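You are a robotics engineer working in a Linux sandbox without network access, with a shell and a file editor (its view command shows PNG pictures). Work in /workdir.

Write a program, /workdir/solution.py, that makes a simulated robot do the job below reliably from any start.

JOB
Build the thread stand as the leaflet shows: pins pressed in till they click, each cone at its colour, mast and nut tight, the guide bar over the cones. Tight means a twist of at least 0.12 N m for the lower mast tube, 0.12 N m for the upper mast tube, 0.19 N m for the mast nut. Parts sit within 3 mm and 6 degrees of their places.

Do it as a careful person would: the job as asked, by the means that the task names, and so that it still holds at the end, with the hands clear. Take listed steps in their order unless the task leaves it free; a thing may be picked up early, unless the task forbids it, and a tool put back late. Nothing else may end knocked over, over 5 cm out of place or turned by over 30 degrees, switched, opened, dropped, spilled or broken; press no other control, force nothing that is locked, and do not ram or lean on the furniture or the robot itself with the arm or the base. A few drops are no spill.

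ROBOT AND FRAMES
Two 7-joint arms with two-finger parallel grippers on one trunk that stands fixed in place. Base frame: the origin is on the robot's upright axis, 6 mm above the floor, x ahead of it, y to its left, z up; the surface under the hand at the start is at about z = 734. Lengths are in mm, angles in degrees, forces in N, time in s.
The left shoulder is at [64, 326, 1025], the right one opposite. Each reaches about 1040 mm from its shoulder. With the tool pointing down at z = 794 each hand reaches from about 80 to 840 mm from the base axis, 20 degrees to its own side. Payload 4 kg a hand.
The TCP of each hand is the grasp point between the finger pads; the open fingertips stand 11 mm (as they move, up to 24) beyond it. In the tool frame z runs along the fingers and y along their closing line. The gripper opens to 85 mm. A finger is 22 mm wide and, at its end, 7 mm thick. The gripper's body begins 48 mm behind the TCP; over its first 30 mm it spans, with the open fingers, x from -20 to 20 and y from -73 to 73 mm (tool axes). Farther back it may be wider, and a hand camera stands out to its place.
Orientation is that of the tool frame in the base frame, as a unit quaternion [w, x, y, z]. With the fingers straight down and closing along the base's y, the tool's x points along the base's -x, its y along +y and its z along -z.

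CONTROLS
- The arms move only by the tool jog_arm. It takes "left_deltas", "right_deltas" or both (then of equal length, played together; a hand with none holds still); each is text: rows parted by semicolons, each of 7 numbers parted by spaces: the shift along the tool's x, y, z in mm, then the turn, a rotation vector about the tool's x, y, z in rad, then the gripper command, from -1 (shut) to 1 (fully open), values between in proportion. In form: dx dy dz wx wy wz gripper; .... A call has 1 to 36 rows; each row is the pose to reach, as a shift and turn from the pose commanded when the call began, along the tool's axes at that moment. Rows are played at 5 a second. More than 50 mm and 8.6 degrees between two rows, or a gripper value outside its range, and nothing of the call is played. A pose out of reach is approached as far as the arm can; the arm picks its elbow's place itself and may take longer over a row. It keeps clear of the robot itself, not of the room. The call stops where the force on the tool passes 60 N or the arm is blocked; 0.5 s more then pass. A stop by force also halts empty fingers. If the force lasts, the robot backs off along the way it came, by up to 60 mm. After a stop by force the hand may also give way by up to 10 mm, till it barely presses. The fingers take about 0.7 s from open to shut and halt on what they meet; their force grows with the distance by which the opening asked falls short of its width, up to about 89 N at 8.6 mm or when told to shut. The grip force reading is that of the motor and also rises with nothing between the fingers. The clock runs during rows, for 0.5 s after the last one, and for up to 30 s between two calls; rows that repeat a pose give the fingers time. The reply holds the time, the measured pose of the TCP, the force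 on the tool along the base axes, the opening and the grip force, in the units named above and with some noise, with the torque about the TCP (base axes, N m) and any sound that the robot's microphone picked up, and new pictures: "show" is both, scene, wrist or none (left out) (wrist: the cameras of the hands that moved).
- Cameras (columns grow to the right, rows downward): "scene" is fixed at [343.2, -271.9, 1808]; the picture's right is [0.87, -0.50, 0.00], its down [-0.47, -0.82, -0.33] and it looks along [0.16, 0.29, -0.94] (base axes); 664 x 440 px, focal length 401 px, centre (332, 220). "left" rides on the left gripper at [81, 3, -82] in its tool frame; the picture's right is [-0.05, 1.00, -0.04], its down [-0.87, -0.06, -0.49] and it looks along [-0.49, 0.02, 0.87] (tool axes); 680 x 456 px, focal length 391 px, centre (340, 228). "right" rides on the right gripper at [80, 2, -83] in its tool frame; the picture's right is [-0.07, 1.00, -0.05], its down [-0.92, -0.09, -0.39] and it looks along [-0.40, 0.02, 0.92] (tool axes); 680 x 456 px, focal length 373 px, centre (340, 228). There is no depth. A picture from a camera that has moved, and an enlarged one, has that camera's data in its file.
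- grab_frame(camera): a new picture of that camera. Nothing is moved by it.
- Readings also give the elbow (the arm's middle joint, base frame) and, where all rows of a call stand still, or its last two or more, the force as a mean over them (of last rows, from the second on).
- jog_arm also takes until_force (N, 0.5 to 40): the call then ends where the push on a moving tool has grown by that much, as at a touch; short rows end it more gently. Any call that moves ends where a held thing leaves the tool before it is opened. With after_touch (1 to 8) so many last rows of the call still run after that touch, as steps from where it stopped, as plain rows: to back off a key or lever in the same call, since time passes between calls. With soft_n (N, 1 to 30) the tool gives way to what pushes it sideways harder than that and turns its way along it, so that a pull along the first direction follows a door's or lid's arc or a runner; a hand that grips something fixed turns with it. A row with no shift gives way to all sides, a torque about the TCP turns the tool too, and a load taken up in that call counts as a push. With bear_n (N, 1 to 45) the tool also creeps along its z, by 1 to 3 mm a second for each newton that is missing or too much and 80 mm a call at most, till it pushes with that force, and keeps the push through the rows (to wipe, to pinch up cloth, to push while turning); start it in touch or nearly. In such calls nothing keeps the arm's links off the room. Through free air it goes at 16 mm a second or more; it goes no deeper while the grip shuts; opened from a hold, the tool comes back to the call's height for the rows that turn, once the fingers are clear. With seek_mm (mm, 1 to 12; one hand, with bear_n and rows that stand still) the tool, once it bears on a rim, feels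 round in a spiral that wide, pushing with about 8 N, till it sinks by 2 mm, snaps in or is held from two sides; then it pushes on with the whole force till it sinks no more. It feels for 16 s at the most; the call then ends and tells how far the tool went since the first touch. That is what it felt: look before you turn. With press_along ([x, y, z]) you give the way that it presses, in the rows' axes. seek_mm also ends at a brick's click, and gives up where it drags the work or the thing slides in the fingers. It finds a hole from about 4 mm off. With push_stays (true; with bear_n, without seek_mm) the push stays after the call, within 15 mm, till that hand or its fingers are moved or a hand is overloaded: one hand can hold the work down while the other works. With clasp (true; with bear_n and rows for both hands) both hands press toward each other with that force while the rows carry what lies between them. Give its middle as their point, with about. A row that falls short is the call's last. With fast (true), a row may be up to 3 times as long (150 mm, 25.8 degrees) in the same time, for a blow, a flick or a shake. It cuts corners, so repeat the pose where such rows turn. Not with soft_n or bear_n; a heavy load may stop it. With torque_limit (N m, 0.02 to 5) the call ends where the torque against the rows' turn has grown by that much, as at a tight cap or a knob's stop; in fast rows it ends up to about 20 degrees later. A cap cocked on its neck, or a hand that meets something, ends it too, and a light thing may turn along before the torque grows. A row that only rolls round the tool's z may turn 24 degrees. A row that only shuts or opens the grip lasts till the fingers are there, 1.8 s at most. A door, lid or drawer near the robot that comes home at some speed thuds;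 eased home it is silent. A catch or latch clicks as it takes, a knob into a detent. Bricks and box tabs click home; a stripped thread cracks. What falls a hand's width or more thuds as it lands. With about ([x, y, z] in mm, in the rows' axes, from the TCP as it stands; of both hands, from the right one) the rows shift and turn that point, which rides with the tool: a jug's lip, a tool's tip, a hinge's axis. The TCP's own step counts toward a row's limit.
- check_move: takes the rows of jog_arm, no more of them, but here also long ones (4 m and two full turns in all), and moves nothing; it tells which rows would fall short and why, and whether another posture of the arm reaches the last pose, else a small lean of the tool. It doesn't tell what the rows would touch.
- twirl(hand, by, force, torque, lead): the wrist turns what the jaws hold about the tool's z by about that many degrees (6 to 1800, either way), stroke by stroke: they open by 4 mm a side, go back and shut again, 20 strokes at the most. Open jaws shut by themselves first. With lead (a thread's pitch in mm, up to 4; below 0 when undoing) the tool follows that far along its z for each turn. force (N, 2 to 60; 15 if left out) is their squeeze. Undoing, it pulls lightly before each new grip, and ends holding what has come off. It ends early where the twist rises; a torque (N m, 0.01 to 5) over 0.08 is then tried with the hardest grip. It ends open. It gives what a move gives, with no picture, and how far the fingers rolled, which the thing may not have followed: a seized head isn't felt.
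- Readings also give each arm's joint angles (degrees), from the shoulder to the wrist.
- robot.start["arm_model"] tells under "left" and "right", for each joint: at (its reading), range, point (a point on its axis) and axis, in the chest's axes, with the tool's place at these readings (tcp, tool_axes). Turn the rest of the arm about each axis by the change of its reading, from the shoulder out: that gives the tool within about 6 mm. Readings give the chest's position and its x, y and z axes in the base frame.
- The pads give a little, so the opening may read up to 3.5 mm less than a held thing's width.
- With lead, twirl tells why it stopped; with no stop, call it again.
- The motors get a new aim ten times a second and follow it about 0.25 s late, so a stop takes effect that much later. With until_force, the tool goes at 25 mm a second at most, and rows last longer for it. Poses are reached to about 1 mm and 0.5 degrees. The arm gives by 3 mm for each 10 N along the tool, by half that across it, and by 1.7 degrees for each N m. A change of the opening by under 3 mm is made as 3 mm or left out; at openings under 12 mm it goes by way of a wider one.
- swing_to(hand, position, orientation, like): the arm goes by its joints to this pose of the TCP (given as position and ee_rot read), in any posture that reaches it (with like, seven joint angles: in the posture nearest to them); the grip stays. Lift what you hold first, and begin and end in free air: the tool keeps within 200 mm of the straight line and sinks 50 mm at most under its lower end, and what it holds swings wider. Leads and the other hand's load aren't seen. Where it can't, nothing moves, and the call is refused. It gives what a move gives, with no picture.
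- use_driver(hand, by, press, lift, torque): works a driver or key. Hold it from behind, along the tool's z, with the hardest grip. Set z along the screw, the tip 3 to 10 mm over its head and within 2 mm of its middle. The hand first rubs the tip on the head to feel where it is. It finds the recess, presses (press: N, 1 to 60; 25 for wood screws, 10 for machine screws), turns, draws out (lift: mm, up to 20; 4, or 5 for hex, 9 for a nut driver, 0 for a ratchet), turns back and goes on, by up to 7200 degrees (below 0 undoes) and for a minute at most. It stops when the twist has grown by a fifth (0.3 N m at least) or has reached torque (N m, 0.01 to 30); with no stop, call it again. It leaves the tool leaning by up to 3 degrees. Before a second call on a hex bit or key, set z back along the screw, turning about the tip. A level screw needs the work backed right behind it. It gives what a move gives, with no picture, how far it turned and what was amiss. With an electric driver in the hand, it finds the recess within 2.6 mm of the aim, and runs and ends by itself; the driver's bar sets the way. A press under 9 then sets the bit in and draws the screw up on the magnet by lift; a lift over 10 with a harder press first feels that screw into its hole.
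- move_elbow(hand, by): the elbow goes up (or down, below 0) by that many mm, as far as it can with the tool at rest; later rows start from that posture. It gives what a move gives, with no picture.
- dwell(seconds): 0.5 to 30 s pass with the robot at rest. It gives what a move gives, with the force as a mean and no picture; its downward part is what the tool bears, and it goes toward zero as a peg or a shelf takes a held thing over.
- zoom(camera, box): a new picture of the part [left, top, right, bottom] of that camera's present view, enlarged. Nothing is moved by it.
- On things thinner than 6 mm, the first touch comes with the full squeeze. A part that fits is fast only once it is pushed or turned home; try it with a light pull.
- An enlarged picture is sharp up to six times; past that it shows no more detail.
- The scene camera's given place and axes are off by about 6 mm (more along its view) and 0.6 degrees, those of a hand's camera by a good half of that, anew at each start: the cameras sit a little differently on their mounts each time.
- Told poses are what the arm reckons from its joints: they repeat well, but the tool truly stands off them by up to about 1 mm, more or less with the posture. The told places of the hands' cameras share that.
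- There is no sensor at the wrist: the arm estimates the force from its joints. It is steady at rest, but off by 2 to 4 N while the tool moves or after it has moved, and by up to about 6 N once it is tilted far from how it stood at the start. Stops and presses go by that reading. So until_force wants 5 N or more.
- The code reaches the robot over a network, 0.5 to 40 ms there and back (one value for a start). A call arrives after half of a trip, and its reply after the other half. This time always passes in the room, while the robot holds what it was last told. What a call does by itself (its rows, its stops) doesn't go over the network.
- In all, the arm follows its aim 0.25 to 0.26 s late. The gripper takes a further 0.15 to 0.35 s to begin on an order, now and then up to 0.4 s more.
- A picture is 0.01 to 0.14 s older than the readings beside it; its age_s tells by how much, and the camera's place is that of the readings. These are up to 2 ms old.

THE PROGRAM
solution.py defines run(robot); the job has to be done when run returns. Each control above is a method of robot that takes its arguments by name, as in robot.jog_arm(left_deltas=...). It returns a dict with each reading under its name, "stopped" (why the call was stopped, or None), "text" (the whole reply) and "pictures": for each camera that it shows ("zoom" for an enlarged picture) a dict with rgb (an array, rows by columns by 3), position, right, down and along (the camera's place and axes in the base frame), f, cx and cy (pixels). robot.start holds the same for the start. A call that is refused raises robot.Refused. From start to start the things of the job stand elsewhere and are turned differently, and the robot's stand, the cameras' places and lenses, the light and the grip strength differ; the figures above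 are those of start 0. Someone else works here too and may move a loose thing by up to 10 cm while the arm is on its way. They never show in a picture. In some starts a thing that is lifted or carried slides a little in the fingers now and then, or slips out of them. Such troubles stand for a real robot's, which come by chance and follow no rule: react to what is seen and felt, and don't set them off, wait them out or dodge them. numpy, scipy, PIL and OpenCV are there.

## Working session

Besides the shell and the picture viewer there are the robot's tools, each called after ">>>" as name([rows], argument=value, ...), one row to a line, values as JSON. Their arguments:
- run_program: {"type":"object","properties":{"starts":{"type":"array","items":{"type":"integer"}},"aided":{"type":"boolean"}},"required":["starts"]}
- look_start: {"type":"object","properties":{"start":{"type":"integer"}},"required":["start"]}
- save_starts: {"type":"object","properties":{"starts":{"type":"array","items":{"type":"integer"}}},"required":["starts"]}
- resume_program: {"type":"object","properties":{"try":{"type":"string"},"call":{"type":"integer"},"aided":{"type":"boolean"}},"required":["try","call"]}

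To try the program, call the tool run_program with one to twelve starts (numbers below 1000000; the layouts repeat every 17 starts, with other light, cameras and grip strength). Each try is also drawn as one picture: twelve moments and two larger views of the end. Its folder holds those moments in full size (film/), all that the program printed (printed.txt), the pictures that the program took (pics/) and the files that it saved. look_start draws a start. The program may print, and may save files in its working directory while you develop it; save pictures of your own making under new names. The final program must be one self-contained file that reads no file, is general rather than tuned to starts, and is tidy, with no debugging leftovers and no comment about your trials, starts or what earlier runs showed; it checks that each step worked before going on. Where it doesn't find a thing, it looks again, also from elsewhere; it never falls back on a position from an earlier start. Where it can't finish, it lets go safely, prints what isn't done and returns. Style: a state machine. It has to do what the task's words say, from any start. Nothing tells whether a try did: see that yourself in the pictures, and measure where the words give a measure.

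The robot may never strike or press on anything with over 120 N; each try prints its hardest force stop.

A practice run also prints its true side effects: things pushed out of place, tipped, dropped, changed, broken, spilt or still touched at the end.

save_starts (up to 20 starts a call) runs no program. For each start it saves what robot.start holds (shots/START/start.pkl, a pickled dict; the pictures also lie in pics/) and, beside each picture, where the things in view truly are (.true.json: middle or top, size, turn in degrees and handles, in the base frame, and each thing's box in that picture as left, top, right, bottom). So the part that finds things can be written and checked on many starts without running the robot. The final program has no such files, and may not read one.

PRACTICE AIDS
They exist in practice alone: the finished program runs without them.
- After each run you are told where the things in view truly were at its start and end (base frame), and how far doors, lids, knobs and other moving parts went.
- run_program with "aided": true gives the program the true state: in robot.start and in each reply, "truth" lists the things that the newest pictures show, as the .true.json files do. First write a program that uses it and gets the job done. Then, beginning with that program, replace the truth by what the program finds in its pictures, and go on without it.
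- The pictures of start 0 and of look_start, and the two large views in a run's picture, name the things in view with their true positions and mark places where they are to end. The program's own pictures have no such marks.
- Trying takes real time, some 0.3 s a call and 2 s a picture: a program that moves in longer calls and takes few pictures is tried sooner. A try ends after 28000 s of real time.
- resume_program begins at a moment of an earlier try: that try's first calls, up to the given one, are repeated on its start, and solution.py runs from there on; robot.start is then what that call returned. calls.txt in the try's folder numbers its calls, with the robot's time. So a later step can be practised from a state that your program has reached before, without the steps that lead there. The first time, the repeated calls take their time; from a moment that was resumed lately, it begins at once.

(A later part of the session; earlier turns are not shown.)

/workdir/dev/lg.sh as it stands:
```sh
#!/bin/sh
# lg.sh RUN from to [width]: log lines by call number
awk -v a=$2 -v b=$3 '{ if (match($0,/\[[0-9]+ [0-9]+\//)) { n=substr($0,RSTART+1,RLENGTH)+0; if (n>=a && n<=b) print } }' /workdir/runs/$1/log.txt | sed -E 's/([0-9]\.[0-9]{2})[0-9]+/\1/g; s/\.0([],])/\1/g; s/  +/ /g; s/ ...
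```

```bash
cd /workdir; for s in 199 204 190 195 196 197 198 201; do echo "== $s"; dev/lg.sh 027_start$s 0 2000 3000 | grep -E "twirl|tighten |track|BAR|Setback" | sed -E 's/the twist at the wrist rose to the torque asked for/ROSE/; s/\[[^]]*\]//g; s/>[a-z_]* //g' | awk '{printf "%s; ", $0} END {print ""}' | sed -E 's/#[0-9]+ //g; s/\.00 / /g; s/  +/ /g' | fold -w 220; done
```

```text
== 199
twirl 865 7 ROSE ; twirl 2 2 ROSE ; track 0.80 -5.28 ; tighten 0.31 False 42.80; track 0.79 -1.02 ; tighten 0.20 False 46.10; track 0.79 -3.85 ; twirl 880 7 ROSE ; twirl 2 2 ROSE ; track 0.74 -0.10 ; tighten 0.35 False 4
1.40; track 0.74 0.04 ; tighten 0.24 False 44.70; track 0.74 -0.19 ; tighten 0.24 False 48.10; track 0.74 -2.84 ; track 0.62 0.01 ; BAR 0.64 0.12 3.64 ; twirl 990 6 None ; twirl 720 5 None ; twirl 476 5 ROSE ; twirl 2 2 
ROSE ; track 0.66 -0.77 ; tighten 0.19 False 65.40; track 0.69 -0.75 ; tighten 0.31 False 69.00; track 0.68 -3.13 ; track 0.66 0.04 ; BAR 0.51 -0.55 0.73 ; 
== 204
twirl 980 6 None ; twirl 219 4 ROSE ; twirl 2 2 ROSE ; track 0.82 -0.66 ; tighten 0.29 False 0.60; track 0.85 -0.01 ; tighten 0.29 False 4.00; track 0.85 -0.40 ; tighten 0.32 False 7.70; track 0.84 -1.03 ; tighten 0.36 F
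alse 10.90; track 0.85 0 ; tighten 0.38 False 14.70; track 0.86 -0.13 ; tighten 0.37 False 18.00; track 0.83 -0.20 ; tighten 0.36 False 21.70; track 0.83 -0.59 ; twirl 980 6 None ; twirl 219 4 ROSE ; twirl 2 2 ROSE ; tra
ck 0.76 -0.31 ; tighten 0.33 False 2.10; track 0.75 0.05 ; tighten 0.40 False 5.80; track 0.75 -0.08 ; tighten 0.48 False 9.30; track 0.78 0.03 ; tighten 0.51 False 13.00; track 0.76 -0.04 ; tighten 0.47 False 16.40; tra
ck 0.79 -0.01 ; tighten 0.42 False 20.40; track 0.78 -0.03 ; tighten 0.40 False 24.00; track 0.80 -0.03 ; track 0.63 -0.02 ; BAR 0.65 0.50 3.36 ; track 0.58 -0.07 ; BAR 0.56 0.15 3.31 ; twirl 800 5 None ; twirl 720 5 Non
e ; twirl 720 5 None ; twirl 219 4 ROSE ; twirl 2 2 ROSE ; track 0.62 0.09 ; tighten 0.50 False 4.10; track 0.62 -0.15 ; tighten 0.51 False 7.60; track 0.62 0.01 ; tighten 0.46 False 11.40; track 0.62 -0.85 ; tighten 0.5
6 False 14.90; track 0.63 -2.17 ; track 0.62 0.02 ; BAR 0.55 0.48 0.41 ; 
== 190
track 0.88 -0.04 ; track 0.90 -0.92 ; twirl 862 7 ROSE ; twirl 2 2 ROSE ; track 0.82 -0.03 ; tighten 0.22 False 112.20; track 0.82 -0.01 ; tighten 0.28 False 115.80; track 0.80 -0.01 ; tighten 0.27 False 119.40; track 0.
79 0.01 ; tighten 0.46 False 123.00; track 0.81 0.01 ; tighten 0.29 False 126.90; track 0.81 -0.03 ; tighten 0.17 False 130.50; track 0.81 -0.02 ; tighten 0.36 False 134.00; track 0.80 -0.04 ; !! Setback: the left arm st
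opped in row 12 (left hand): the held thing left the tool; the commanded pose is now the measured one; !! Setback: the left arm stopped in row 11 (left hand): the held thing left the tool; the commanded pose is now the m
easured one; !! Setback: the right arm stopped in row 7 (right hand): the held thing left the tool; the commanded pose is now the measured one; twirl 881 7 ROSE ; twirl 2 2 ROSE ; track 0.61 0.03 ; tighten 0.26 False 43.
30; track 0.61 0 ; tighten 0.24 False 47.10; track 0.64 0 ; tighten 0.38 False 50.70; track 0.62 0.01 ; tighten 0.36 False 54.60; track 0.64 0 ; tighten 0.19 False 58.40; track 0.63 0.01 ; tighten 0.19 False 61.90; track
 0.63 0 ; tighten 0.36 False 65.40; track 0.69 0.02 ; track 0.60 -0 ; BAR 0.69 -0.64 3.66 ; track 0.69 -0.02 ; BAR 0.60 -0.17 3.66 ; twirl 920 6 None ; twirl 720 5 None ; twirl 431 5 ROSE ; twirl 2 2 ROSE ; track 0.64 -0
.02 ; tighten 0.18 True 9.60; track 0.64 -0.01 ; track 0.64 -0.02 ; BAR 0.54 -2.21 0.79 ; 
== 195
twirl 840 6 None ; twirl 126 3 ROSE ; twirl 2 2 ROSE ; track 0.81 0.06 ; tighten 0.28 False -97.10; track 0.81 0.04 ; tighten 0.18 False -100.50; track 0.79 -0.02 ; tighten 0.29 False -103.60; track 0.78 -0.02 ; tighten 
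0.32 False -107.20; track 0.80 0 ; tighten 0.15 False -110.70; track 0.80 -0.03 ; tighten 0.11 False -114.00; track 0.81 -0.02 ; tighten 0.34 False -117.40; track 0.81 0.01 ; twirl 840 6 None ; twirl 120 3 ROSE ; twirl 2
 2 ROSE ; track 0.65 0.01 ; tighten 0.04 False -86.40; track 0.65 -0.04 ; tighten 0.20 False -90.20; track 0.64 -0 ; tighten 0.39 False -93.30; track 0.66 -0.03 ; tighten 0.30 False -97.10; track 0.64 0.04 ; tighten 0.28
 False -100.60; track 0.60 -0.07 ; tighten 0.07 False -104.30; track 0.60 0.02 ; tighten 0.16 False -108.00; track 0.59 0.01 ; track 0.61 -0.01 ; BAR 0.67 -0.58 3.80 ; twirl 780 5 None ; twirl 720 5 None ; twirl 303 4 RO
SE ; twirl 2 2 ROSE ; track 0.45 0.05 ; tighten 0.10 True -80.30; track 0.45 0.10 ; track 0.60 -0.15 ; BAR 0.53 -0.48 1.04 ; 
== 196
twirl 780 5 None ; twirl 512 5 ROSE ; twirl 2 2 ROSE ; track 0.79 -0.03 ; tighten 0.31 False -91.20; track 0.77 0.02 ; tighten 0.18 False -94.90; track 0.78 -0.03 ; tighten 0.13 False -98.50; track 0.78 0.01 ; tighten 0.
22 False -102.00; track 0.77 -0 ; tighten 0.28 False -105.70; track 0.80 0 ; tighten 0.11 False -109.40; track 0.79 0 ; tighten 0.23 False -113.10; track 0.79 0.04 ; twirl 980 6 None ; twirl 312 4 ROSE ; twirl 2 2 ROSE ;
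 track 0.78 0.05 ; tighten 0.23 False 100.60; track 0.80 0.02 ; tighten 0.29 False 104.00; track 0.81 -0.02 ; tighten 0.32 False 107.60; track 0.81 0 ; tighten 0.32 False 111.10; track 0.79 0.02 ; tighten 0.26 False 114.
60; track 0.80 0.02 ; tighten 0.34 False 118.30; track 0.80 0.01 ; tighten 0.37 False 121.70; track 0.79 -0 ; track 0.62 -0.01 ; BAR 0.68 0.21 3.90 ; track 0.63 0.02 ; BAR 0.61 0.11 3.65 ; twirl 1010 6 None ; twirl 720 5
 None ; twirl 579 6 ROSE ; twirl 2 2 ROSE ; track 0.57 -0.08 ; tighten 0.45 False -2.30; track 0.53 0 ; tighten 0.13 True 1.10; track 0.49 -0.25 ; track 0.54 0.29 ; BAR 0.47 -2.39 0.82 ; 
== 197
track 0.90 0.01 ; track 0.90 -5.35 ; twirl 976 7 None ; twirl 240 4 it turns too hard, or the strokes slip, at about 0.13 N m ; twirl 20 1 None ; track 0.79 -0.01 ; twirl 249 5 None ; track 0.76 0.01 ; tighten -0.04 Fals
e 137.60; track 0.78 -0 ; tighten -0.08 False 141.20; track 0.78 -0 ; tighten -0.20 False 144.80; track 0.77 -0 ; tighten -0.07 False 148.70; track 0.80 0 ; tighten -0.14 False 152.30; track 0.83 -0 ; tighten -0.11 False
 155.90; track 0.80 -0 ; tighten 0.15 False 159.40; track 0.77 0.02 ; twirl 20 2 ROSE ; track 0.80 -0.05 ; tighten 0.10 False 146.40; track 0.79 -0.01 ; tighten 0.09 False 149.90; track 0.81 0 ; tighten 0.03 False 153.80
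; track 0.82 0.02 ; tighten -0.04 False 157.60; track 0.77 0 ; tighten 0.08 False 161.30; track 0.79 0.02 ; tighten 0.05 False 164.90; track 0.79 0.01 ; tighten 0.02 False 168.50; track 0.81 -0.06 ; twirl 943 7 ROSE ; tw
irl 12 2 ROSE ; track 0.75 0.08 ; tighten 0.27 False 140.80; track 0.74 -0.02 ; tighten 0.34 False 144.90; track 0.75 -0.02 ; tighten 0.31 False 148.40; track 0.75 0.04 ; tighten 0.22 False 152.20; track 0.74 -0.01 ; tig
hten 0.18 False 155.80; track 0.74 -0.01 ; tighten 0.20 False 159.50; track 0.75 -0.02 ; tighten 0.29 False 163.40; track 0.74 0.02 ; track 0.65 -0.03 ; BAR 0.71 0.33 3.91 ; track 0.53 -0.04 ; BAR 0.61 0.61 3.33 ; twirl 
970 6 None ; twirl 720 5 None ; twirl 399 5 ROSE ; twirl 1 2 ROSE ; track 0.61 0.02 ; tighten 0.37 False 10.00; track 0.60 -0.01 ; tighten 0.23 True 12.00; track 0.62 0.02 ; track 0.61 -0.01 ; BAR 0.56 -2.01 0.84 ; 
== 198
track 0.92 0.01 ; track 0.91 9.86 ; twirl 980 6 None ; twirl 242 4 ROSE ; twirl 2 2 ROSE ; track 0.88 0.03 ; tighten 0.09 False 44.60; track 0.87 -0 ; tighten -0.05 False 48.00; track 0.87 -0 ; tighten -0.03 False 51.60;
 track 0.88 0.01 ; tighten 0.06 False 55.30; track 0.87 0.01 ; tighten 0.10 False 58.80; track 0.86 -0.01 ; tighten -0.03 False 62.40; track 0.87 0 ; tighten -0.04 False 65.90; track 0.86 -0.02 ; twirl 970 6 None ; twirl
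 251 4 ROSE ; twirl 2 2 ROSE ; track 0.78 -0.10 ; tighten 0.15 False 42.80; track 0.77 0.02 ; tighten 0.12 False 46.70; track 0.78 -0.01 ; tighten 0.23 False 50.30; track 0.75 0.01 ; tighten 0.14 False 54.10; track 0.76 
-0.01 ; tighten 0.13 False 57.60; track 0.75 0.02 ; tighten 0.06 False 61.70; track 0.77 -0 ; tighten 0.07 False 65.30; track 0.78 -0.02 ; track 0.67 -0.03 ; BAR 0.73 0.50 3.80 ; track 0.74 0.04 ; BAR 0.47 -0.20 3.31 ; t
wirl 960 6 None ; twirl 720 5 None ; twirl 553 6 ROSE ; twirl 2 2 ROSE ; track 0.68 0.01 ; tighten 0.29 False 31.60; track 0.69 0.01 ; tighten 0.28 False 35.30; track 0.68 0.01 ; tighten 0.34 False 38.80; track 0.68 0 ; 
tighten 0.34 False 42.80; track 0.68 -0 ; tighten 0.31 False 46.30; track 0.71 -0.01 ; tighten 0.03 True 48.00; track 0.69 0.01 ; track 0.69 -0.04 ; BAR 0.58 -1.34 0.86 ; 
== 201
track 0.89 -0.02 ; track 0.90 3.75 ; twirl 980 6 None ; twirl 95 3 ROSE ; twirl 2 2 ROSE ; track 0.88 0.06 ; tighten 0.34 False 47.30; track 0.89 -0.01 ; tighten 0.36 False 50.90; track 0.89 0 ; tighten 0.30 False 54.70;
 track 0.89 0 ; tighten 0.38 False 58.20; track 0.89 -0.01 ; tighten 0.41 False 61.90; track 0.88 -0.01 ; tighten 0.41 False 65.40; track 0.89 0 ; tighten 0.35 False 69.10; track 0.88 -0.01 ; twirl 970 6 None ; twirl 96 
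3 ROSE ; twirl 2 2 ROSE ; track 0.84 0.18 ; tighten 0.26 False 48.70; track 0.85 0 ; tighten 0.31 False 52.40; track 0.83 -0.03 ; tighten 0.36 False 56.00; track 0.82 0.02 ; tighten 0.28 False 59.60; track 0.81 0.01 ; ti
ghten 0.14 False 63.40; track 0.82 -0.02 ; tighten 0.08 False 67.30; track 0.81 -0 ; tighten 0.12 False 70.70; track 0.82 0 ; track 0.76 -0.01 ; BAR 0.70 -0.20 3.77 ; !! Setback: the mast nut does not go onto its seat; !
! Setback: the mast nut is caught; twirl 770 5 None ; twirl 720 5 None ; twirl 720 5 None ; twirl 70 3 ROSE ; twirl 2 2 ROSE ; track 0.73 -0.08 ; tighten 0.14 True 69.60; track 0.76 0 ; track 0.76 -0.01 ; BAR 0.60 -1.53 
0.45 ; 
```

```bash
cd /workdir; cat src/50_bench.py
```

```text
# ------------------------------------------------------------------- bench

# Scores from which a part counts as seen.
CLEAR, SURE, FAIR, LIKELY, FAINT = 0.55, 0.42, 0.3, 0.24, 0.16
CONES_STEP, BAR_STEP = 5, 7


class Step:
    """A part to mount, and its seat in the base's frame.

    On its way down, the part meets what it goes onto at the height mouth over the seat, and
    rests at the height play till it is pressed home, or turned home with at least the twist."""

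    def __init__(self, number, shape, seat, onto=None, play=0.0, twist=None):
        self.number, self.shape, self.seat = number, shape, Pose(seat)
        self.onto, self.play, self.twist = onto, play, twist
        self.mouth = onto.seat.p[2] + onto.shape.length - seat[2] if onto else 10.1
        self.begun = self.screwed = self.buried = self.done = False
        self.tries = 0


class Kit:
    """The parts of the stand, and the leaflet's steps."""

    def __init__(self, size, colours):
        self.size, self.base, self.bar = size, Base(size), Bar(size)
        self.cones = [Lathe(f"{colour} cone", CONE, colour, size, (50, 70), (58, 73), (32, 55))
                      for colour in colours]
        shaft = (68, 94), (50, 80), (32, 62), (18, 48)
        self.upper = Lathe("upper mast tube", UPPER, "brass", size, *shaft)
        self.lower = Lathe("lower mast tube", LOWER, "steel", size, *shaft)
        self.holder = Lathe("cone holder", HOLDER, "black", size, (6.5, 17))
        self.pin = Lathe("pin", PIN, "steel", size, (14.5, 46), (44, 70), (54, 72), (30, 60))
        self.nut = Lathe("mast nut", NUT, "black", size, (3, 11.5))
        self.shapes = [*self.cones, self.upper, self.lower, self.holder, self.bar, self.pin, self.nut]
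        holes, stud, up = self.base.holes, self.base.stud, UP * size
        pins = [Step(2, self.pin, hole - 10.1 * up, play=7) for hole in holes]
        lower = Step(3, self.lower, stud + 0.5 * up, play=5, twist=0.12)
        holders = [Step(4, self.holder, pin.seat.p + 13.1 * up, pin) for pin in pins]
        cones = [Step(CONES_STEP, cone, pin.seat.p + 17 * up, pin) for cone, pin in zip(self.cones, pins)]
        upper = Step(6, self.upper, stud + 97.3 * up, lower, play=5, twist=0.12)
        bar = Step(BAR_STEP, self.bar, stud + 194 * up, upper)
        nut = Step(8, self.nut, stud + 211 * up, upper, play=8.5, twist=0.19)
        self.steps = [*pins, lower, *holders, *cones, upper, bar, nut]


class Bench:
    """What is known of the table and of the things on it."""

    def __init__(self):
        self.kit = self.base = None
        self.loose, self.suspects, self.doubted = [], [], []
        self.leaflet = self.clutter = np.zeros((0, 3))
        self.bare = self.first_roughness = None

    @property
    def table(self):
        return self.base.pose.p[2] - BASE_HEIGHT * self.kit.size if self.base else 740.0

    def mounted(self, base=None):
        return [Part(step.shape, (base or self.base.pose) * step.seat)
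                for step in self.kit.steps if step.done]

    def seat(self, step):
        return self.base.pose * step.seat

    def on_seat(self, part, step):
        """Whether a part has gone onto its place, even if it is not yet home."""
        error = self.seat(step).inverse() * part.pose
        return norm(error.p[:2]) < 3 and -5 < error.p[2] < step.play + 3 and error.tilt < 7

    def parts(self, without=None):
        return [part for part in self.loose + self.mounted()
                if without is None or norm(part.middle - without.middle) > 0.1]

    def beside(self, part):
        return [other for other in self.parts() if not other.overlaps(part)]

    def due(self):
        """The steps that come next in the leaflet."""
        steps = [step for step in self.kit.steps if not step.done]
        return [step for step in steps if step.number == steps[0].number]

    def urgency(self, step, parts=None):
        """2 if a loose part for the step is on its seat, 1 if one is in the way near the base."""
        def near(part):
            return (abs(self.base.pose.local(part.skin)[:, :2]) < self.base.shape.half + 15).all(1).any()

        return max((2 if self.on_seat(part, step) else int(near(part))
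                    for part in parts or self.loose if part.shape is step.shape), default=0)

    def buried(self):
        """The step whose part lies out of reach among the cones, or None."""
        return next((step for step in self.kit.steps if step.buried and self.urgency(step) == 1), None)

    def missing(self, shape):
        wanted = sum(step.shape is shape for step in self.kit.steps)
        return wanted - sum(part.shape is shape for part in self.parts())

    def obstacles(self, without=None):
        """Points on everything, and under the guide bar, where a hand could not rise."""
        parts = [self.base, *self.parts(without)] if self.base else []
        under = [part.skin - UP * depth for part in parts if isinstance(part.shape, Bar)
                 for depth in np.arange(30, part.middle[2] - self.table - 60, 30)]
        return np.vstack([self.leaflet, *under, *(part.skin for part in parts)])

    def hazards(self):
        """The obstacles, and wherever the top of the mast may be: turned, or moved with a lost base."""
        tops = [self.seat(step).at(step.shape.skin[::9] @ turn(UP * angle))
                for step in self.kit.steps if step.number > CONES_STEP and step.begun
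                for angle in range(0, 360, 15)] if self.kit else []
        if tops and not self.base.score:
            tops.append(sheet(self.seat(self.kit.steps[-1]).p + UP * 20, 200, 200, 20))
        return np.vstack([self.obstacles(), *tops])

    def map_table(self, views):
        """Notes where the table is bare, and where the boards have pegs, racks or rims."""
        search = Search(views)
        if self.first_roughness is None:
            self.first_roughness = self.roughness(search)
        cells = WORK_AREA.points(np.argwhere(np.ones(WORK_AREA.shape))).reshape(*WORK_AREA.shape, 3)
        under_base = (abs(self.base.pose.local(cells)[..., :2]) < self.base.shape.half + 19).all(2)
        plain = (search.share("plain", self.table + 3) > 0.5) | under_base
        patches, _ = ndimage.label(ndimage.binary_opening(plain, iterations=4))
        self.bare = ndimage.binary_closing(patches == np.median(patches[under_base]))
        rough = cells[(search.share("plain", self.table + 15) < 0.5) & ~self.bare]
        known = cKDTree(np.vstack([part.skin[:, :2] for part in [self.base, *self.parts()]]))
        self.clutter = rough[known.query(rough[:, :2])[0] > 5] + UP * (self.table + 21)

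    def roughness(self, search):
        return np.array([search.share("rough", self.table + height) for height in (5, 13, 21)])

    def changed(self, search):
        """The cells near which something has come to lie since the table was first seen."""
        now = self.roughness(search)
        news = ((now > 0.7) * (now - self.first_roughness)).clip(0).mean(0)
        return ndimage.maximum_filter(ndimage.gaussian_filter(news, 1.5), 31) > 0.25

    def rests(self, shape, manner):
        """The poses in which a shape may stand, lean, lie, or be wedged between other things."""
        levels = table, board, higher = self.table + np.array([0, 1.1, 2.1]) * BOARD_HEIGHT
        if shape is self.kit.bar and manner == "wedged":
            return [shape.rest(tilt, way, level, slope) for tilt, way, level, slope in itertools.product(
                range(-78, 90, 20), range(0, 360, 5), (table, higher, higher + 91), range(-42, 43, 6))]
        if shape is self.kit.bar:
            level = {"stands": board + 1, "leans": table, "lies": higher}[manner]
            return [shape.rest(2, way, level) for way in range(0, 360, 3)]
        squat = shape.length < 2 * shape.radius
        if manner == "stands":
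            stances = [(0, level) for level in levels]
        elif manner == "leans":
            stances = [] if shape.slim else [(20, table), *((180, level) for level in levels if squat)]
        elif manner == "lies":
            stances = [(shape.lying_tilt, level) for level in levels]
            stances += [(shape.lying_tilt + propped, table) for propped in (-16, 12)]
        elif shape.slim:
            stances = itertools.product(range(10, 180, 10), (table, board, self.base.pose.p[2] - 1))
        else:
            stances = itertools.product(range(18, 180, 18), table + np.arange(0, 20 + shape.length, 6))
        step = 20 if squat or manner == "wedged" and not shape.slim else 8
        return [shape.rest(tilt, way, level) for tilt, level in stances
                for way in np.arange(0, 360, step / (np.sin(np.radians(tilt)) + 1e-9) ** 0.5)]

    def ground(self, points):
        """The height of the base, or else of the table, under points."""
        over_base = (abs(self.base.pose.local(points)[..., :2]) < self.base.shape.half - 2).all(-1)
        return np.where(over_base, self.base.pose.p[2], self.table)

    def possible(self, part):
        """Whether a part is neither sunk into its ground nor a drawing on the leaflet."""
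        return ((part.skin[:, 2] - self.ground(part.skin)).min() > -2.5
                and (norm(self.leaflet - part.middle) > 5 + part.shape.girth).all())

    def fit_freely(self, shape, pose, views):
        """The fit near a pose. The nut's faces look much alike, so it is tried either way up."""
        poses = [pose]
        if shape is self.kit.nut:
            poses.append(reversed_pose(shape, pose).shifted(pose.axis * shape.z[2]))
        parts = [fit(Part(shape, pose), views, (2, 3, 2, 1.5, 1, 1), (2, 2, 2), (2, 2, 2),
                     screens=self.parts()) for pose in poses]
        part = max(parts, key=lambda part: part.score * (1 - 0.05 * part.pose.axis[2]))
        part.score *= self.possible(part)
        return part

    def fit_lying(self, shape, pose, views):
        """The fits of a round part that lies flat near a pose, with its foot at either end.

        They are favoured, since a part is more often flat than propped."""
        middle = pose.at(shape.middle)
        ground = float(self.ground(middle))
        levels = {ground, max(ground, self.table + BOARD_HEIGHT)}
        for level, way in itertools.product(levels, azimuth(pose.axis) + np.array([0, 180])):
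            rest = shape.rest(shape.lying_tilt, way, level).shifted(middle * [1, 1, 0])
            rest = Search(views).polish(shape, rest, flat=True)
            part = fit(Part(shape, rest), views, (2, 1.5, 1, 1), (2, 2, 0.05), (0.05, 0.05, 2),
                       screens=self.parts())
            part.score *= 1.2 * self.possible(part)
            yield part

    def check_base(self, views, *screens):
        """Tells whether the pictures show the base about where it was, and follows it."""
        base = fit(self.base, views, (6, 4, 2, 1, 1), (2, 2, 0), (0, 0, 2), screens=[*screens, *self.parts()])
        LOG('base', base.score, base.pose.p)
        if base.score > SURE:
            self.base = base
        return self.base is base

    def track_base(self, views, score=SURE):
        """Follows the base where it has turned about its stud, and tells by what angle."""
        def turned(angle):
            start = pose.turned(turn(UP * angle), pose.at(shape.stud))
            return fit(Part(shape, start), views, (6, 4, 2, 1.5, 1.2), (3, 3, 0), (0, 0, 3),
                       screens=self.loose + self.mounted(start))

        shape, pose = self.base.shape, self.base.pose
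        base = likeliest(map(turned, range(-12, 13, 4)))
        if base.score < SURE:
            base = likeliest(map(turned, range(0, 360, 4)))
        LOG('track', base.score, azimuth(pose.R.T @ base.pose.R[:, 0]), base.pose.at(shape.stud)-pose.at(shape.stud)); SHOW(views, [base])
        if base.score < score:
            raise self.base_lost()
        self.base = base
        return azimuth(pose.R.T @ base.pose.R[:, 0])

    def base_lost(self):
        """Notes that the base has to be looked for."""
        self.base.score = 0
        return Setback("the base is not where it was")

    def check_parts(self, views, parts):
        """Forgets those of the loose parts that the pictures don't show where they were."""
        for part in [part for part in parts if sum(view.sees(part) for view in views) > 1]:
            seen = fit(part, views, (3, 2, 1, 1), (1, 1, 1), (1, 1, 1), screens=self.beside(part))
            if seen.score < 0.6 * part.score:
                self.loose.remove(part)
            elif part.pose.tilt < 30:
                part.pose = plumbed(seen)

    def examine(self, views, suspect):
        """The best fit of a suspect in enlarged pictures of it: as it is, reversed or standing."""
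        shape, pose = suspect.shape, suspect.pose
        fits = [fit(suspect, views, (4, 3, 2, 1.5, 1, 1), (2, 2, 2), (2, 2, 2), screens=self.beside(suspect))]
        fits[0].score *= self.possible(fits[0])
        if shape is self.kit.nut or pose.tilt > 60 and shape is not self.kit.bar:
            standing = [Search(views).polish(shape, rest.shifted(suspect.middle * [1, 1, 0]))
                        for rest in self.rests(shape, "stands") if not shape.slim]
            fits += [self.fit_freely(shape, other, views) for other in (reversed_pose(shape, pose), *standing)]
            fits += self.fit_lying(shape, pose, views)
        LOG('INSPECT', shape.name, suspect.middle, suspect.score, '->', likeliest(fits).score, likeliest(fits).middle-suspect.middle, round(likeliest(fits).pose.tilt), len(views)); SHOW(views, [likeliest(fits)])
        return likeliest(fits)

    def find_parts(self, views, around=None, anywhere=False):
        """Looks for the parts that are missing: on their seats, standing, leaning or lying.

        What is only faintly seen is noted as a suspect."""
        kit, search, candidates = self.kit, Search(views), []
        lost = {step.shape for step in self.due() if step.tries and self.missing(step.shape)}
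        for step, shape in itertools.product(self.due(), lost):
            for height in np.arange(step.play / 2, min(step.mouth, 24), 5):
                part = Part(shape, self.seat(step).shifted(UP * height))
                candidates.append(fit(part, views, (3, 2, 1, 1), (1, 1, 3), (2, 2, 4), screens=self.beside(part)))
        self.accept(candidates)
        area = ~WORK_AREA.near(self.leaflet[self.leaflet[:, 2] > self.table + 25], 9)
        near = WORK_AREA.near([self.base.middle if around is None else around], 220)
        area &= around is None or near
        changed = area & (anywhere or self.changed(search))
        areas = {"stands": area, "leans": changed, "lies": changed, "wedged": changed & near}
        for manner, shape in itertools.product(areas, kit.shapes):
            rods = [part for part in self.shortlist(candidates, FAIR)
                    if part.shape is shape and shape.slim and part.pose.tilt < 5]
            if self.missing(shape) <= len(rods) * anywhere or manner == "wedged" and shape not in lost:
                continue
            allowed = areas[manner] & ~WORK_AREA.near([part.middle for part in self.parts()], 10)
            cap = [("pale", UP * 81 * kit.size)] * (manner in ("lies", "wedged") and shape in kit.cones)
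            poses = search.guesses(shape, self.rests(shape, manner), self.missing(shape) + 4,
                                   shape.spots + cap, allowed)
            if manner == "lies" and shape is not kit.bar:
                candidates += [part for pose in poses for part in self.fit_lying(shape, pose, views)]
                poses += [reversed_pose(shape, pose) for pose in poses]
            if manner != "stands":
                poses = [search.polish(shape, pose) for pose in poses]
            candidates += [self.fit_freely(shape, pose, views) for pose in poses]
            LOG(manner, shape.name, [(c.middle.round().tolist(), round(c.pose.tilt), round(float(c.score), 2)) for c in sorted(candidates,key=lambda c:-c.score) if c.shape is shape][:2]) if poses and not anywhere else 0
            self.accept([part for part in candidates if part.shape is shape])
        self.suspects = self.shortlist(candidates, FAINT)

    def shortlist(self, candidates, score):
        """The best few of the candidates for each missing part, without those that are doubted."""
        parts = []
        for part in sorted(candidates, key=lambda part: -part.score):
            alike = [other for other in parts + self.doubted if other.shape is part.shape]
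            enough = sum(other.shape is part.shape for other in parts) > self.missing(part.shape) + 1
            if part.score > score and self.has_room(part) and not (enough or any(map(part.overlaps, alike))):
                parts.append(part)
        return parts

    def has_room(self, part):
        """Whether such a part is missing, and would not be in the place of another one."""
        kit = self.kit
        poles = self.due() + [step for step in kit.steps if step.shape is kit.lower and part.shape in kit.cones]
        threaded = any(norm(self.seat(step).local(part.middle)[:2]) < 8 for step in poles)
        others = [other for other in self.parts() if other.shape is part.shape or not threaded]
        return self.missing(part.shape) and not any(part.overlaps(other) or other.buries(part) for other in others)

    def accept(self, candidates, score=SURE):
        """Takes the best of the candidates for the parts that are missing."""
        for part in sorted(candidates, key=lambda part: -part.score):
            if part.score > score and self.has_room(part):
                part.pose = plumbed(part)
                self.loose.append(part)

    def find_base(self, views):
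        """Looks for the base plate. The first time, it tells the kit's size and order of colours."""
        def poses():
            if self.base:
                yield self.base.pose
            levels = self.table + (np.zeros(1) if self.kit else np.arange(-24, 25, 8))
            rests = [shape.rest(0, way, level) for level in levels for way in range(0, 360, 2)]
            for label, colour in itertools.product(shape.labels[[0, 3]], ("red", "blue", "green")):
                yield from search.guesses(shape, rests, 2, [(colour, label)] + shape.spots)

        search, shape = Search(views), self.kit.base if self.kit else Base(1)
        for pose in poses():
            base = fit(Part(shape, pose), views, (8, 5, 3, 2, 1, 1), (6, 6, 6), (0, 0, 2),
                       0 if self.kit else 0.03, screens=self.mounted(pose) if self.kit else ())
            if base.score > 0.5:
                self.kit = self.kit or Kit(base.size, read_labels(views, base))
                self.base, base.shape, base.size = base, self.kit.base, 1.0
                return
        raise Setback("the base is not found")


def plumbed(part):
    """A part's pose; quite upright if it is round and stands nearly so."""
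    stands = part.pose.tilt < 3 and isinstance(part.shape, Lathe)
    return Pose(part.middle - part.shape.middle) if stands else part.pose


def reversed_pose(shape, pose):
    return pose.turned(turn(180 * pose.R[:, 0]), pose.at(shape.middle))


def read_labels(views, base):
    """The colours of the base's labels, in the order of its holes."""
    labels = base.pose.at(base.shape.labels * base.size)
    votes = {colour: sum(sample(view.paints[colour], view.project(labels)[None])[0] for view in views)
             for colour in COLOURS}
    return max(itertools.permutations(COLOURS),
               key=lambda order: sum(int(votes[colour][k]) for k, colour in enumerate(order)))


def find_leaflet(points, table):
    """Points all over the leaflet, a card folded like a tent, from the features printed on it."""
    points = points[(abs(points - [800, 0, table + 190]) < [500, 800, 160]).all(1)]
    if len(points) < 30:
        raise Setback("the leaflet is not found")
    a, b, c = points[np.random.default_rng(0).integers(len(points), size=(3, 200))]
    normals = np.cross(b - a, c - a)
    near = abs(dot(points - a[:, None], unit(normals)[:, None])) < 4
    points = points[near[np.argmax(near.sum(1) * (norm(normals) > 1))]]
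    normal = np.linalg.svd(points - points.mean(0), full_matrices=False)[2][2]
    along = unit(np.cross(UP, normal))
    face = Pose(points.mean(0), np.c_[along, np.cross(normal, along), normal])
    low, high = np.sort(face.local(points), 0)[[2, -3]]
    front = face.at(sheet((low + high) / 2, *((high - low)[:2] / 2 + 40), 12))
    ridge, back = front[np.argmax(front[:, 2])], np.cross(UP, along)
    return np.vstack([front, front - 2 * np.outer((front - ridge) @ back, back)])
```

```bash
cd /workdir; cat src/60_planning.py; for d in runs/02[0-9]_*; do n=$(grep -c "not where it was" $d/printed.txt 2>/dev/null); [ "$n" != 0 ] && echo $d $n $(grep "not where it was" $d/printed.txt | head -2 | cut -c1-80); done
```

```text
# ---------------------------------------------------------------- planning

CRUISE, HOVER, LEEWAY, ELBOW_ROOM = 150.0, 18.0, 11.0, 260.0
MOST_LEAN, WATCH_YAW = 63.0, 110.0

# A way to take a part: the tool's pose, and the part's width between the fingers.
# In a rough grasp the part may turn as the fingers shut.
Grasp = collections.namedtuple("Grasp", "cost arm part pose width rough")


def gaps(points, boxes):
    """How near the points come to each of the boxes, up to 40 mm."""
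    points = points[((points > boxes.min((0, 1)) - 40) & (points < boxes.max((0, 1)) + 40)).all(1)]
    outside = np.maximum(boxes[:, :1] - points, points - boxes[:, 1:]).clip(0)
    return np.sqrt(dot(outside, outside).min(1, initial=1600))


def cheapest(options):
    return min(options, key=lambda option: option[0], default=None)


class Planner:
    """Chooses poses and ways for the hands that are within reach and clear of things."""

    def __init__(self, bench, arms):
        self.bench, self.arms, self.failed = bench, arms, []

    def raised(self, pose, load=None, height=CRUISE):
        """The pose, lifted till the hand and its load are that high over the table."""
        points = np.vstack([*corners(hand_boxes(40)), *([load.skin] if load else [])])
        return pose.shifted(UP * max(0, self.bench.table + height - pose.at(points)[:, 2].min()))

    @staticmethod
    def above(pose, load):
        """The pose, lifted till the open fingers are well over the part that they were round."""
        tips = pose.at(corners(hand_boxes(40)[:2]))[..., 2].min()
        return pose.shifted(UP * (pose.at(load.skin)[:, 2].max() + 28 - tips))

    def cost(self, arm, pose, width, load, obstacles, start):
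        """How awkward it is to take up or put down a load at this pose; inf if it can't be."""
        if arm.strain(pose.p, pose.R) > 1:
            return np.inf
        boxes = hand_boxes(width + LEEWAY)
        body = pose.at(corners(boxes[8:]))
        floor = self.bench.table + np.where(WORK_AREA.read(self.bench.bare, body), 8, 30)
        stops = [pose, self.above(pose, load), self.raised(pose, load)]
        strain = arm.strain(np.array([stop.p for stop in stops]), pose.R).max()
        if strain > 1 or (body[..., 2] < floor).any():
            return np.inf
        room = gaps(pose.local(obstacles), boxes)
        if room.min() < 1.5:
            return np.inf
        failures = sum(int(abs(pose.R[:, 1] @ bad.R[:, 1]) > 0.85) + int(pose.R[:, 0] @ bad.R[:, 0] > 0.85)
                       for bad in self.failed if norm(bad.p - pose.p) < 25)
        roll = abs(arm.posture(pose.p, pose.R)[2] - arm.posture(start.p, start.R)[2])
        return 2 * strain**2 + 4 * np.sum((1 - room / 10).clip(0) ** 3) + 1.5 * failures + roll / 1500

    @staticmethod
    def holds(part, tilts=None):
        """Poses of the tool at a part's grips, each with its width, its stretch and a rank."""
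        shape, standing = part.shape, part.pose.tilt < 30
        tilts = tilts or (range(-45, 46, 9) if standing else range(-180, 180, 10))
        for rank, grip in enumerate(shape.grips[:2] if standing and shape.slim else shape.grips):
            stretch = part.pose.at(np.linspace(grip.low, grip.high, 20))
            tilt, yaw = np.array(list(itertools.product(tilts, grip.yaws)), float).T
            yaw += azimuth(part.pose.R[2]) * isinstance(shape, Lathe)
            for R in tool_axes(yaw, heading(yaw + 90) * tilt[:, None]):
                pad = grip.low + UP * (11 * abs(R[2, 0]) + 10 * max(0, -R[2, 2]))
                pose = Pose(pad - R[:, 2] * (fingertip(grip.width) - 10), R)
                yield part.pose * pose, grip.width, stretch, rank * (6 if standing and shape.slim else 1)

    @staticmethod
    def rough_holds(part):
        """The like for pinching a part anywhere, only to bring it out into the open."""
        skin = part.skin
        for spot, yaw, tilt in itertools.product(part.pose.at(part.shape.handles), range(0, 360, 10),
                                                 range(-60, 61, 15)):
            R = tool_axes(yaw, heading(yaw + 90.0) * tilt)
            x, y, z = ((skin - spot) @ R).T
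            for aside in (0, -7, 7):
                across = y[(abs(x - aside) < 12) & (z < 12)]
                width = np.ptp(across) if len(across) else OPEN
                if 5 < width < OPEN - 6:
                    offset = R @ [aside, across.min() + width / 2, 6 - fingertip(width)]
                    yield Pose(spot + offset, R), width, spot[None], width / 2 + norm(spot - part.middle) / 4

    def grasps(self, part, tilts=None, rough=False):
        """The ways to take a part, with the tool tilted against the part's axis."""
        skin, options = part.skin, []
        obstacles, clutter = (points[norm(points - part.middle) < far] for points, far in
                              ((self.bench.obstacles(part), 330), (self.bench.clutter, 90)))
        for pose, width, stretch, rank in self.rough_holds(part) if rough else self.holds(part, tilts):
            if abs(pose.R[2, 1]) > 0.3 or -pose.axis[2] < np.cos(np.radians(MOST_LEAN)):
                continue
            boxes, tip = hand_boxes(width + LEEWAY), fingertip(width)
            lack = skin[:, 2].min() + 1.5 - pose.at(corners(hand_boxes(width)[:2]))[..., 2].min()
            pose = pose.shifted(UP * max(0, lack))
            x, _, z = pose.local(stretch).T
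            bite = np.minimum(tip - z, 11 - abs(x)).max()
            if bite < 1 or gaps(pose.local(skin), boxes).min() < 1:
                continue
            x, y, z = pose.local(clutter).T
            snags = np.sum((abs(x) < 13) & (abs(abs(y) - boxes[0, 0, 1] - 3) < 8) & (z < tip))
            risk = (((180 - pose.tilt) / 35) ** 2 + 4 * abs(pose.R[2, 1]) + 1 / bite + 0.1 * rank
                    + 1.5 * snags / (snags + 10))
            load = Part(part.shape, pose.inverse() * part.pose)
            for arm in self.arms:
                crossing = np.clip(arm.sign * (self.bench.base.middle - part.middle)[1] / 300, 0, 2)
                cost = self.cost(arm, pose, width, load, obstacles, arm.pose)
                if cost < np.inf:
                    cost += risk + crossing + 0.3 * (arm.watched is not None)
                    options.append(Grasp(cost, arm, part, pose, width, rough))
        return options

    def placing(self, arm, load, width, goal, obstacles, start):
        """The best pose of the tool to hold its load at the goal, with its cost, or None."""
        shape, kit, table, options = load.shape, self.bench.kit, self.bench.table, []
        staged = goal.at(shape.skin)[:, 2].min() < table + 1
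        screwed = shape in (kit.lower, kit.upper, kit.nut) and not staged
        slack = staged * (shape.slack if goal.tilt < 1 else min(shape.slack, 10))
        fingers = corners(hand_boxes(width)[:8])
        for yaw, ease in itertools.product(shape.turns, {0, slack / 2, slack}):
            pose = goal * Pose(R=turn(UP * yaw)) * load.pose.inverse()
            lean = 180 - pose.tilt - ease
            if not 0 <= lean < (30 if screwed and shape is kit.nut else MOST_LEAN):
                continue
            if ease:
                pose = pose.turned(turn(unit(np.cross(UP, pose.axis)) * ease), goal.p)
                pose = pose.shifted(UP * (table - pose.at(load.skin)[:, 2].min()))
            if pose.at(fingers)[..., 2].min() > table - 3:
                hidden = (shape is kit.nut) * abs(pose.R[:, 1] @ heading(-WATCH_YAW * arm.sign))
                cost = (self.cost(arm, pose, width, load, obstacles, start) + (lean / 45) ** 2
                        + ease / 40 + 0.9 * (screwed and lean > 3) + 0.3 * hidden)
                options += [(cost, pose)] if cost < np.inf else []
        return cheapest(options)

    def transfer(self, grasps, goal):
        """The grasp that is best for bringing a part to the goal, or None."""
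        best, placings = None, {}
        for grasp in sorted(grasps, key=lambda grasp: grasp.cost):
            if best and grasp.cost > best.cost:
                break
            load = Part(grasp.part.shape, grasp.pose.inverse() * grasp.part.pose)
            hold = (grasp.arm, *np.r_[load.pose.p, load.middle, 20 * load.pose.axis].round())
            if hold not in placings:
                placings[hold] = self.placing(grasp.arm, load, grasp.width, goal,
                                              self.bench.obstacles(grasp.part), grasp.pose)
            if placings[hold] and (not best or grasp.cost + placings[hold][0] < best.cost):
                best = grasp._replace(cost=grasp.cost + placings[hold][0])
        return best

    def stages(self, part, stance):
        """The part at bare spots of the table, tilted as in the stance; the handiest first."""
        shape, table = part.shape, self.bench.table
        ways = range(0, 360, 30 if isinstance(shape, Bar) else 60 if 5 < stance.tilt < 175 else 360)
        rests = [grounded(shape, turn(UP * way) @ stance.R, table) for way in ways]
        room = ndimage.distance_transform_edt(self.bench.bare) * WORK_AREA.step
        others = cKDTree(self.bench.obstacles(part)[:, :2])
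        places = WORK_AREA.points(np.argwhere(room[::8, ::8] > 15) * 8)
        free = np.minimum(WORK_AREA.read(room, places), others.query(places[:, :2])[0]).clip(0, 70)
        costs = (norm((places - part.middle)[:, :2]) + 1.5 * norm((places - [520, 0, 0]) * [1, 0.7, 0])
                 - 4 * free)
        if self.bench.buried():
            costs += 5 * (ELBOW_ROOM - norm((places - self.bench.base.middle)[:, :2])).clip(0)
        used = {rest: [] for rest in rests}
        for place, rest in itertools.product(places[np.argsort(costs)], rests):
            stage = Part(shape, rest.shifted(place))
            if (all(norm(place - other) > 90 for other in used[rest])
                    and WORK_AREA.read(room, stage.skin).min() > 8
                    and others.query(stage.skin[::5, :2])[0].min() > 20):
                used[rest].append(place)
                yield stage

    def way_round(self, part, seat):
        """A grasp and a place to put a part down, from where it can be taken better."""
        def options(grasps, stance):
            for stage in itertools.islice(self.stages(part, stance), 10 if stance is upright else 60):
                grasp = onward = self.transfer(grasps, stage.pose)
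                if grasp and stance is not part.pose:
                    stood = upright.shifted(stage.middle * [1, 1, 0])
                    onward = self.transfer(self.grasps(stage), stood if stance is flat and shape.slack else seat)
                if onward:
                    yield grasp.cost + onward.cost, grasp, stage.pose

        shape = part.shape
        upright, flat = (shape.rest(tilt, 0, self.bench.table) for tilt in (0, shape.lying_tilt))
        stands = isinstance(shape, Lathe) and (shape.slack or part.pose.tilt < 5)
        for rough, stances in (False, [upright, flat] if stands else [flat]), (True, [part.pose]):
            grasps = self.grasps(part, rough=rough)
            for stance in stances if grasps else ():
                option = cheapest(itertools.islice(options(grasps, stance), 4))
                if option:
                    return option[1:]
        return None, None

    def clear(self, arm, pose, obstacles, margin):
        """Whether the hand and its load keep that far from everything."""
        room = gaps(pose.local(obstacles), hand_boxes(max(arm.opening, arm.width))).min()
        if arm.load:
            skin = arm.load.shape.skin
            box = np.array([[skin.min(0), skin.max(0)]])
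            room = min(room, gaps((pose * arm.load.pose).local(obstacles), box)[0])
        return room > margin

    def routes(self, arm, goal, obstacles):
        """Stops that lead up, across and down to the goal; the lowest way first."""
        def climb(pose, height):
            top = self.raised(pose, arm.load, height)
            span = top.p - WRIST * top.axis - arm.shoulder
            excess = span[2] - np.sqrt(max(STRETCH**2 - span[:2] @ span[:2], 0))
            if excess <= 0 or top.p[2] < pose.p[2] + 1:
                return [top]
            inward = norm(span[:2]) - np.sqrt(STRETCH**2 - span[2] ** 2)
            return [top.shifted(-UP * min(excess, top.p[2] - pose.p[2])),
                    top.shifted(-inward * heading(azimuth(span)))]

        for height in np.arange(CRUISE, 360, 40):
            up, down = climb(arm.pose, height), climb(goal, height)[::-1]
            across = [up[-1], *arm.course([up[-1], down[0]], 25, 12)]
            if all(self.clear(arm, pose, obstacles, 15) for pose in across):
                yield [*up, *down, goal]

    def viewpoints(self, arm, target, yaw, slant, distance):
        """Poses near the wanted one from which the camera looks at the target."""
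        obstacles = self.bench.hazards()
        for farther, aside, flatter in itertools.product(
                (0, 70, 140, 220, 320), (0, -15, 15, -30, 30, -50, 50), (0, -7, 7, -15)):
            pose = arm.viewpoint(target, yaw + aside * arm.sign, slant + flatter, distance + farther)
            if (arm.strain(pose.p, pose.R) < 0.9 and arm.posture(pose.p, pose.R)[0] > 380
                    and self.raised(pose, arm.load).p[2] == pose.p[2]
                    and self.clear(arm, pose, obstacles, 30)):
                yield pose

    def apart(self, arm, pose, other, way):
        """Whether an arm at a pose leaves room for the other one on its way."""
        def bones(arm, pose):
            hand = pose.at([(0, 0, 0), (80, 0, -90), (0, 0, -100), (0, 0, -200), (0, 0, -WRIST)])
            return np.vstack([hand, np.linspace(hand[-1], arm.shoulder + UP * 450, 8)[1:4]])

        passed = np.vstack([bones(other, stop) for stop in way])
        return norm(bones(arm, pose)[:, None] - passed).min() > 215

    def shortfall(self, base):
        """By how much the arms fail to get a hand upright over the mast, with the base here."""
        wrist = (base * self.bench.kit.steps[-1].seat).p + UP * (75 + WRIST)
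        return min(norm(wrist - arm.shoulder) for arm in self.arms) - STRETCH

    def drag(self):
        """The shortest pull on the base's stud that brings it within reach over bare table."""
        base, options = self.bench.base, []
        for way in heading(np.arange(90.0, 271.0, 10.0)):
            pose = base.pose
            for length in range(5, 200, 5):
                stud = pose.at(base.shape.stud)
                lever = stud - pose.p
                trail = np.degrees(np.cross(lever, 5 * way)[2] / (85**2 + lever @ lever))
                pose = pose.turned(turn(UP * trail), stud).shifted(5 * way)
                if not WORK_AREA.read(self.bench.bare, pose.at(base.shape.skin)).all():
                    break
                options.append((length + 5 * max(0, self.shortfall(pose) + 12), length * way))
        return cheapest(options)
runs/020_start21 1 [103] Setback: the pin is not where it was
runs/020_start24 1 [385] Setback: the base is not where it was
runs/021_start121 2 [100] Setback: the pin is not where it was [115] Setback: the pin is not where it was
runs/021_start130 3 [90] Setback: the base is not where it was [239] Setback: the pin is not where it was
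runs/022_start121 1 [409] Setback: the pin is not where it was
runs/022_start124 1 [82] Setback: the pin is not where it was
runs/022_start130 1 [90] Setback: the base is not where it was
runs/023_start129 2 [139] Setback: the base is not where it was [162] Setback: the base is not where it was
runs/024_start138 2 [120] Setback: the base is not where it was [243] Setback: the pin is not where it was
runs/024_start149 2 [477] Setback: the red cone is not where it was [851] Setback: the base is not where it was
runs/024_start150 2 [776] Setback: the base is not where it was [817] Setback: the base is not where it was
runs/025_start153 1 [689] Setback: the upper mast tube is not where it was
runs/025_start156 2 [461] Setback: the base is not where it was [995] Setback: the mast nut is not where it was
runs/025_start161 1 [242] Setback: the base is not where it was
runs/026_start199 2 [250] Setback: the base is not where it was [290] Setback: the base is not where it was
runs/026_start202 1 [330] Setback: the red cone is not where it was
runs/026_start204 1 [220] Setback: the cone holder is not where it was
```

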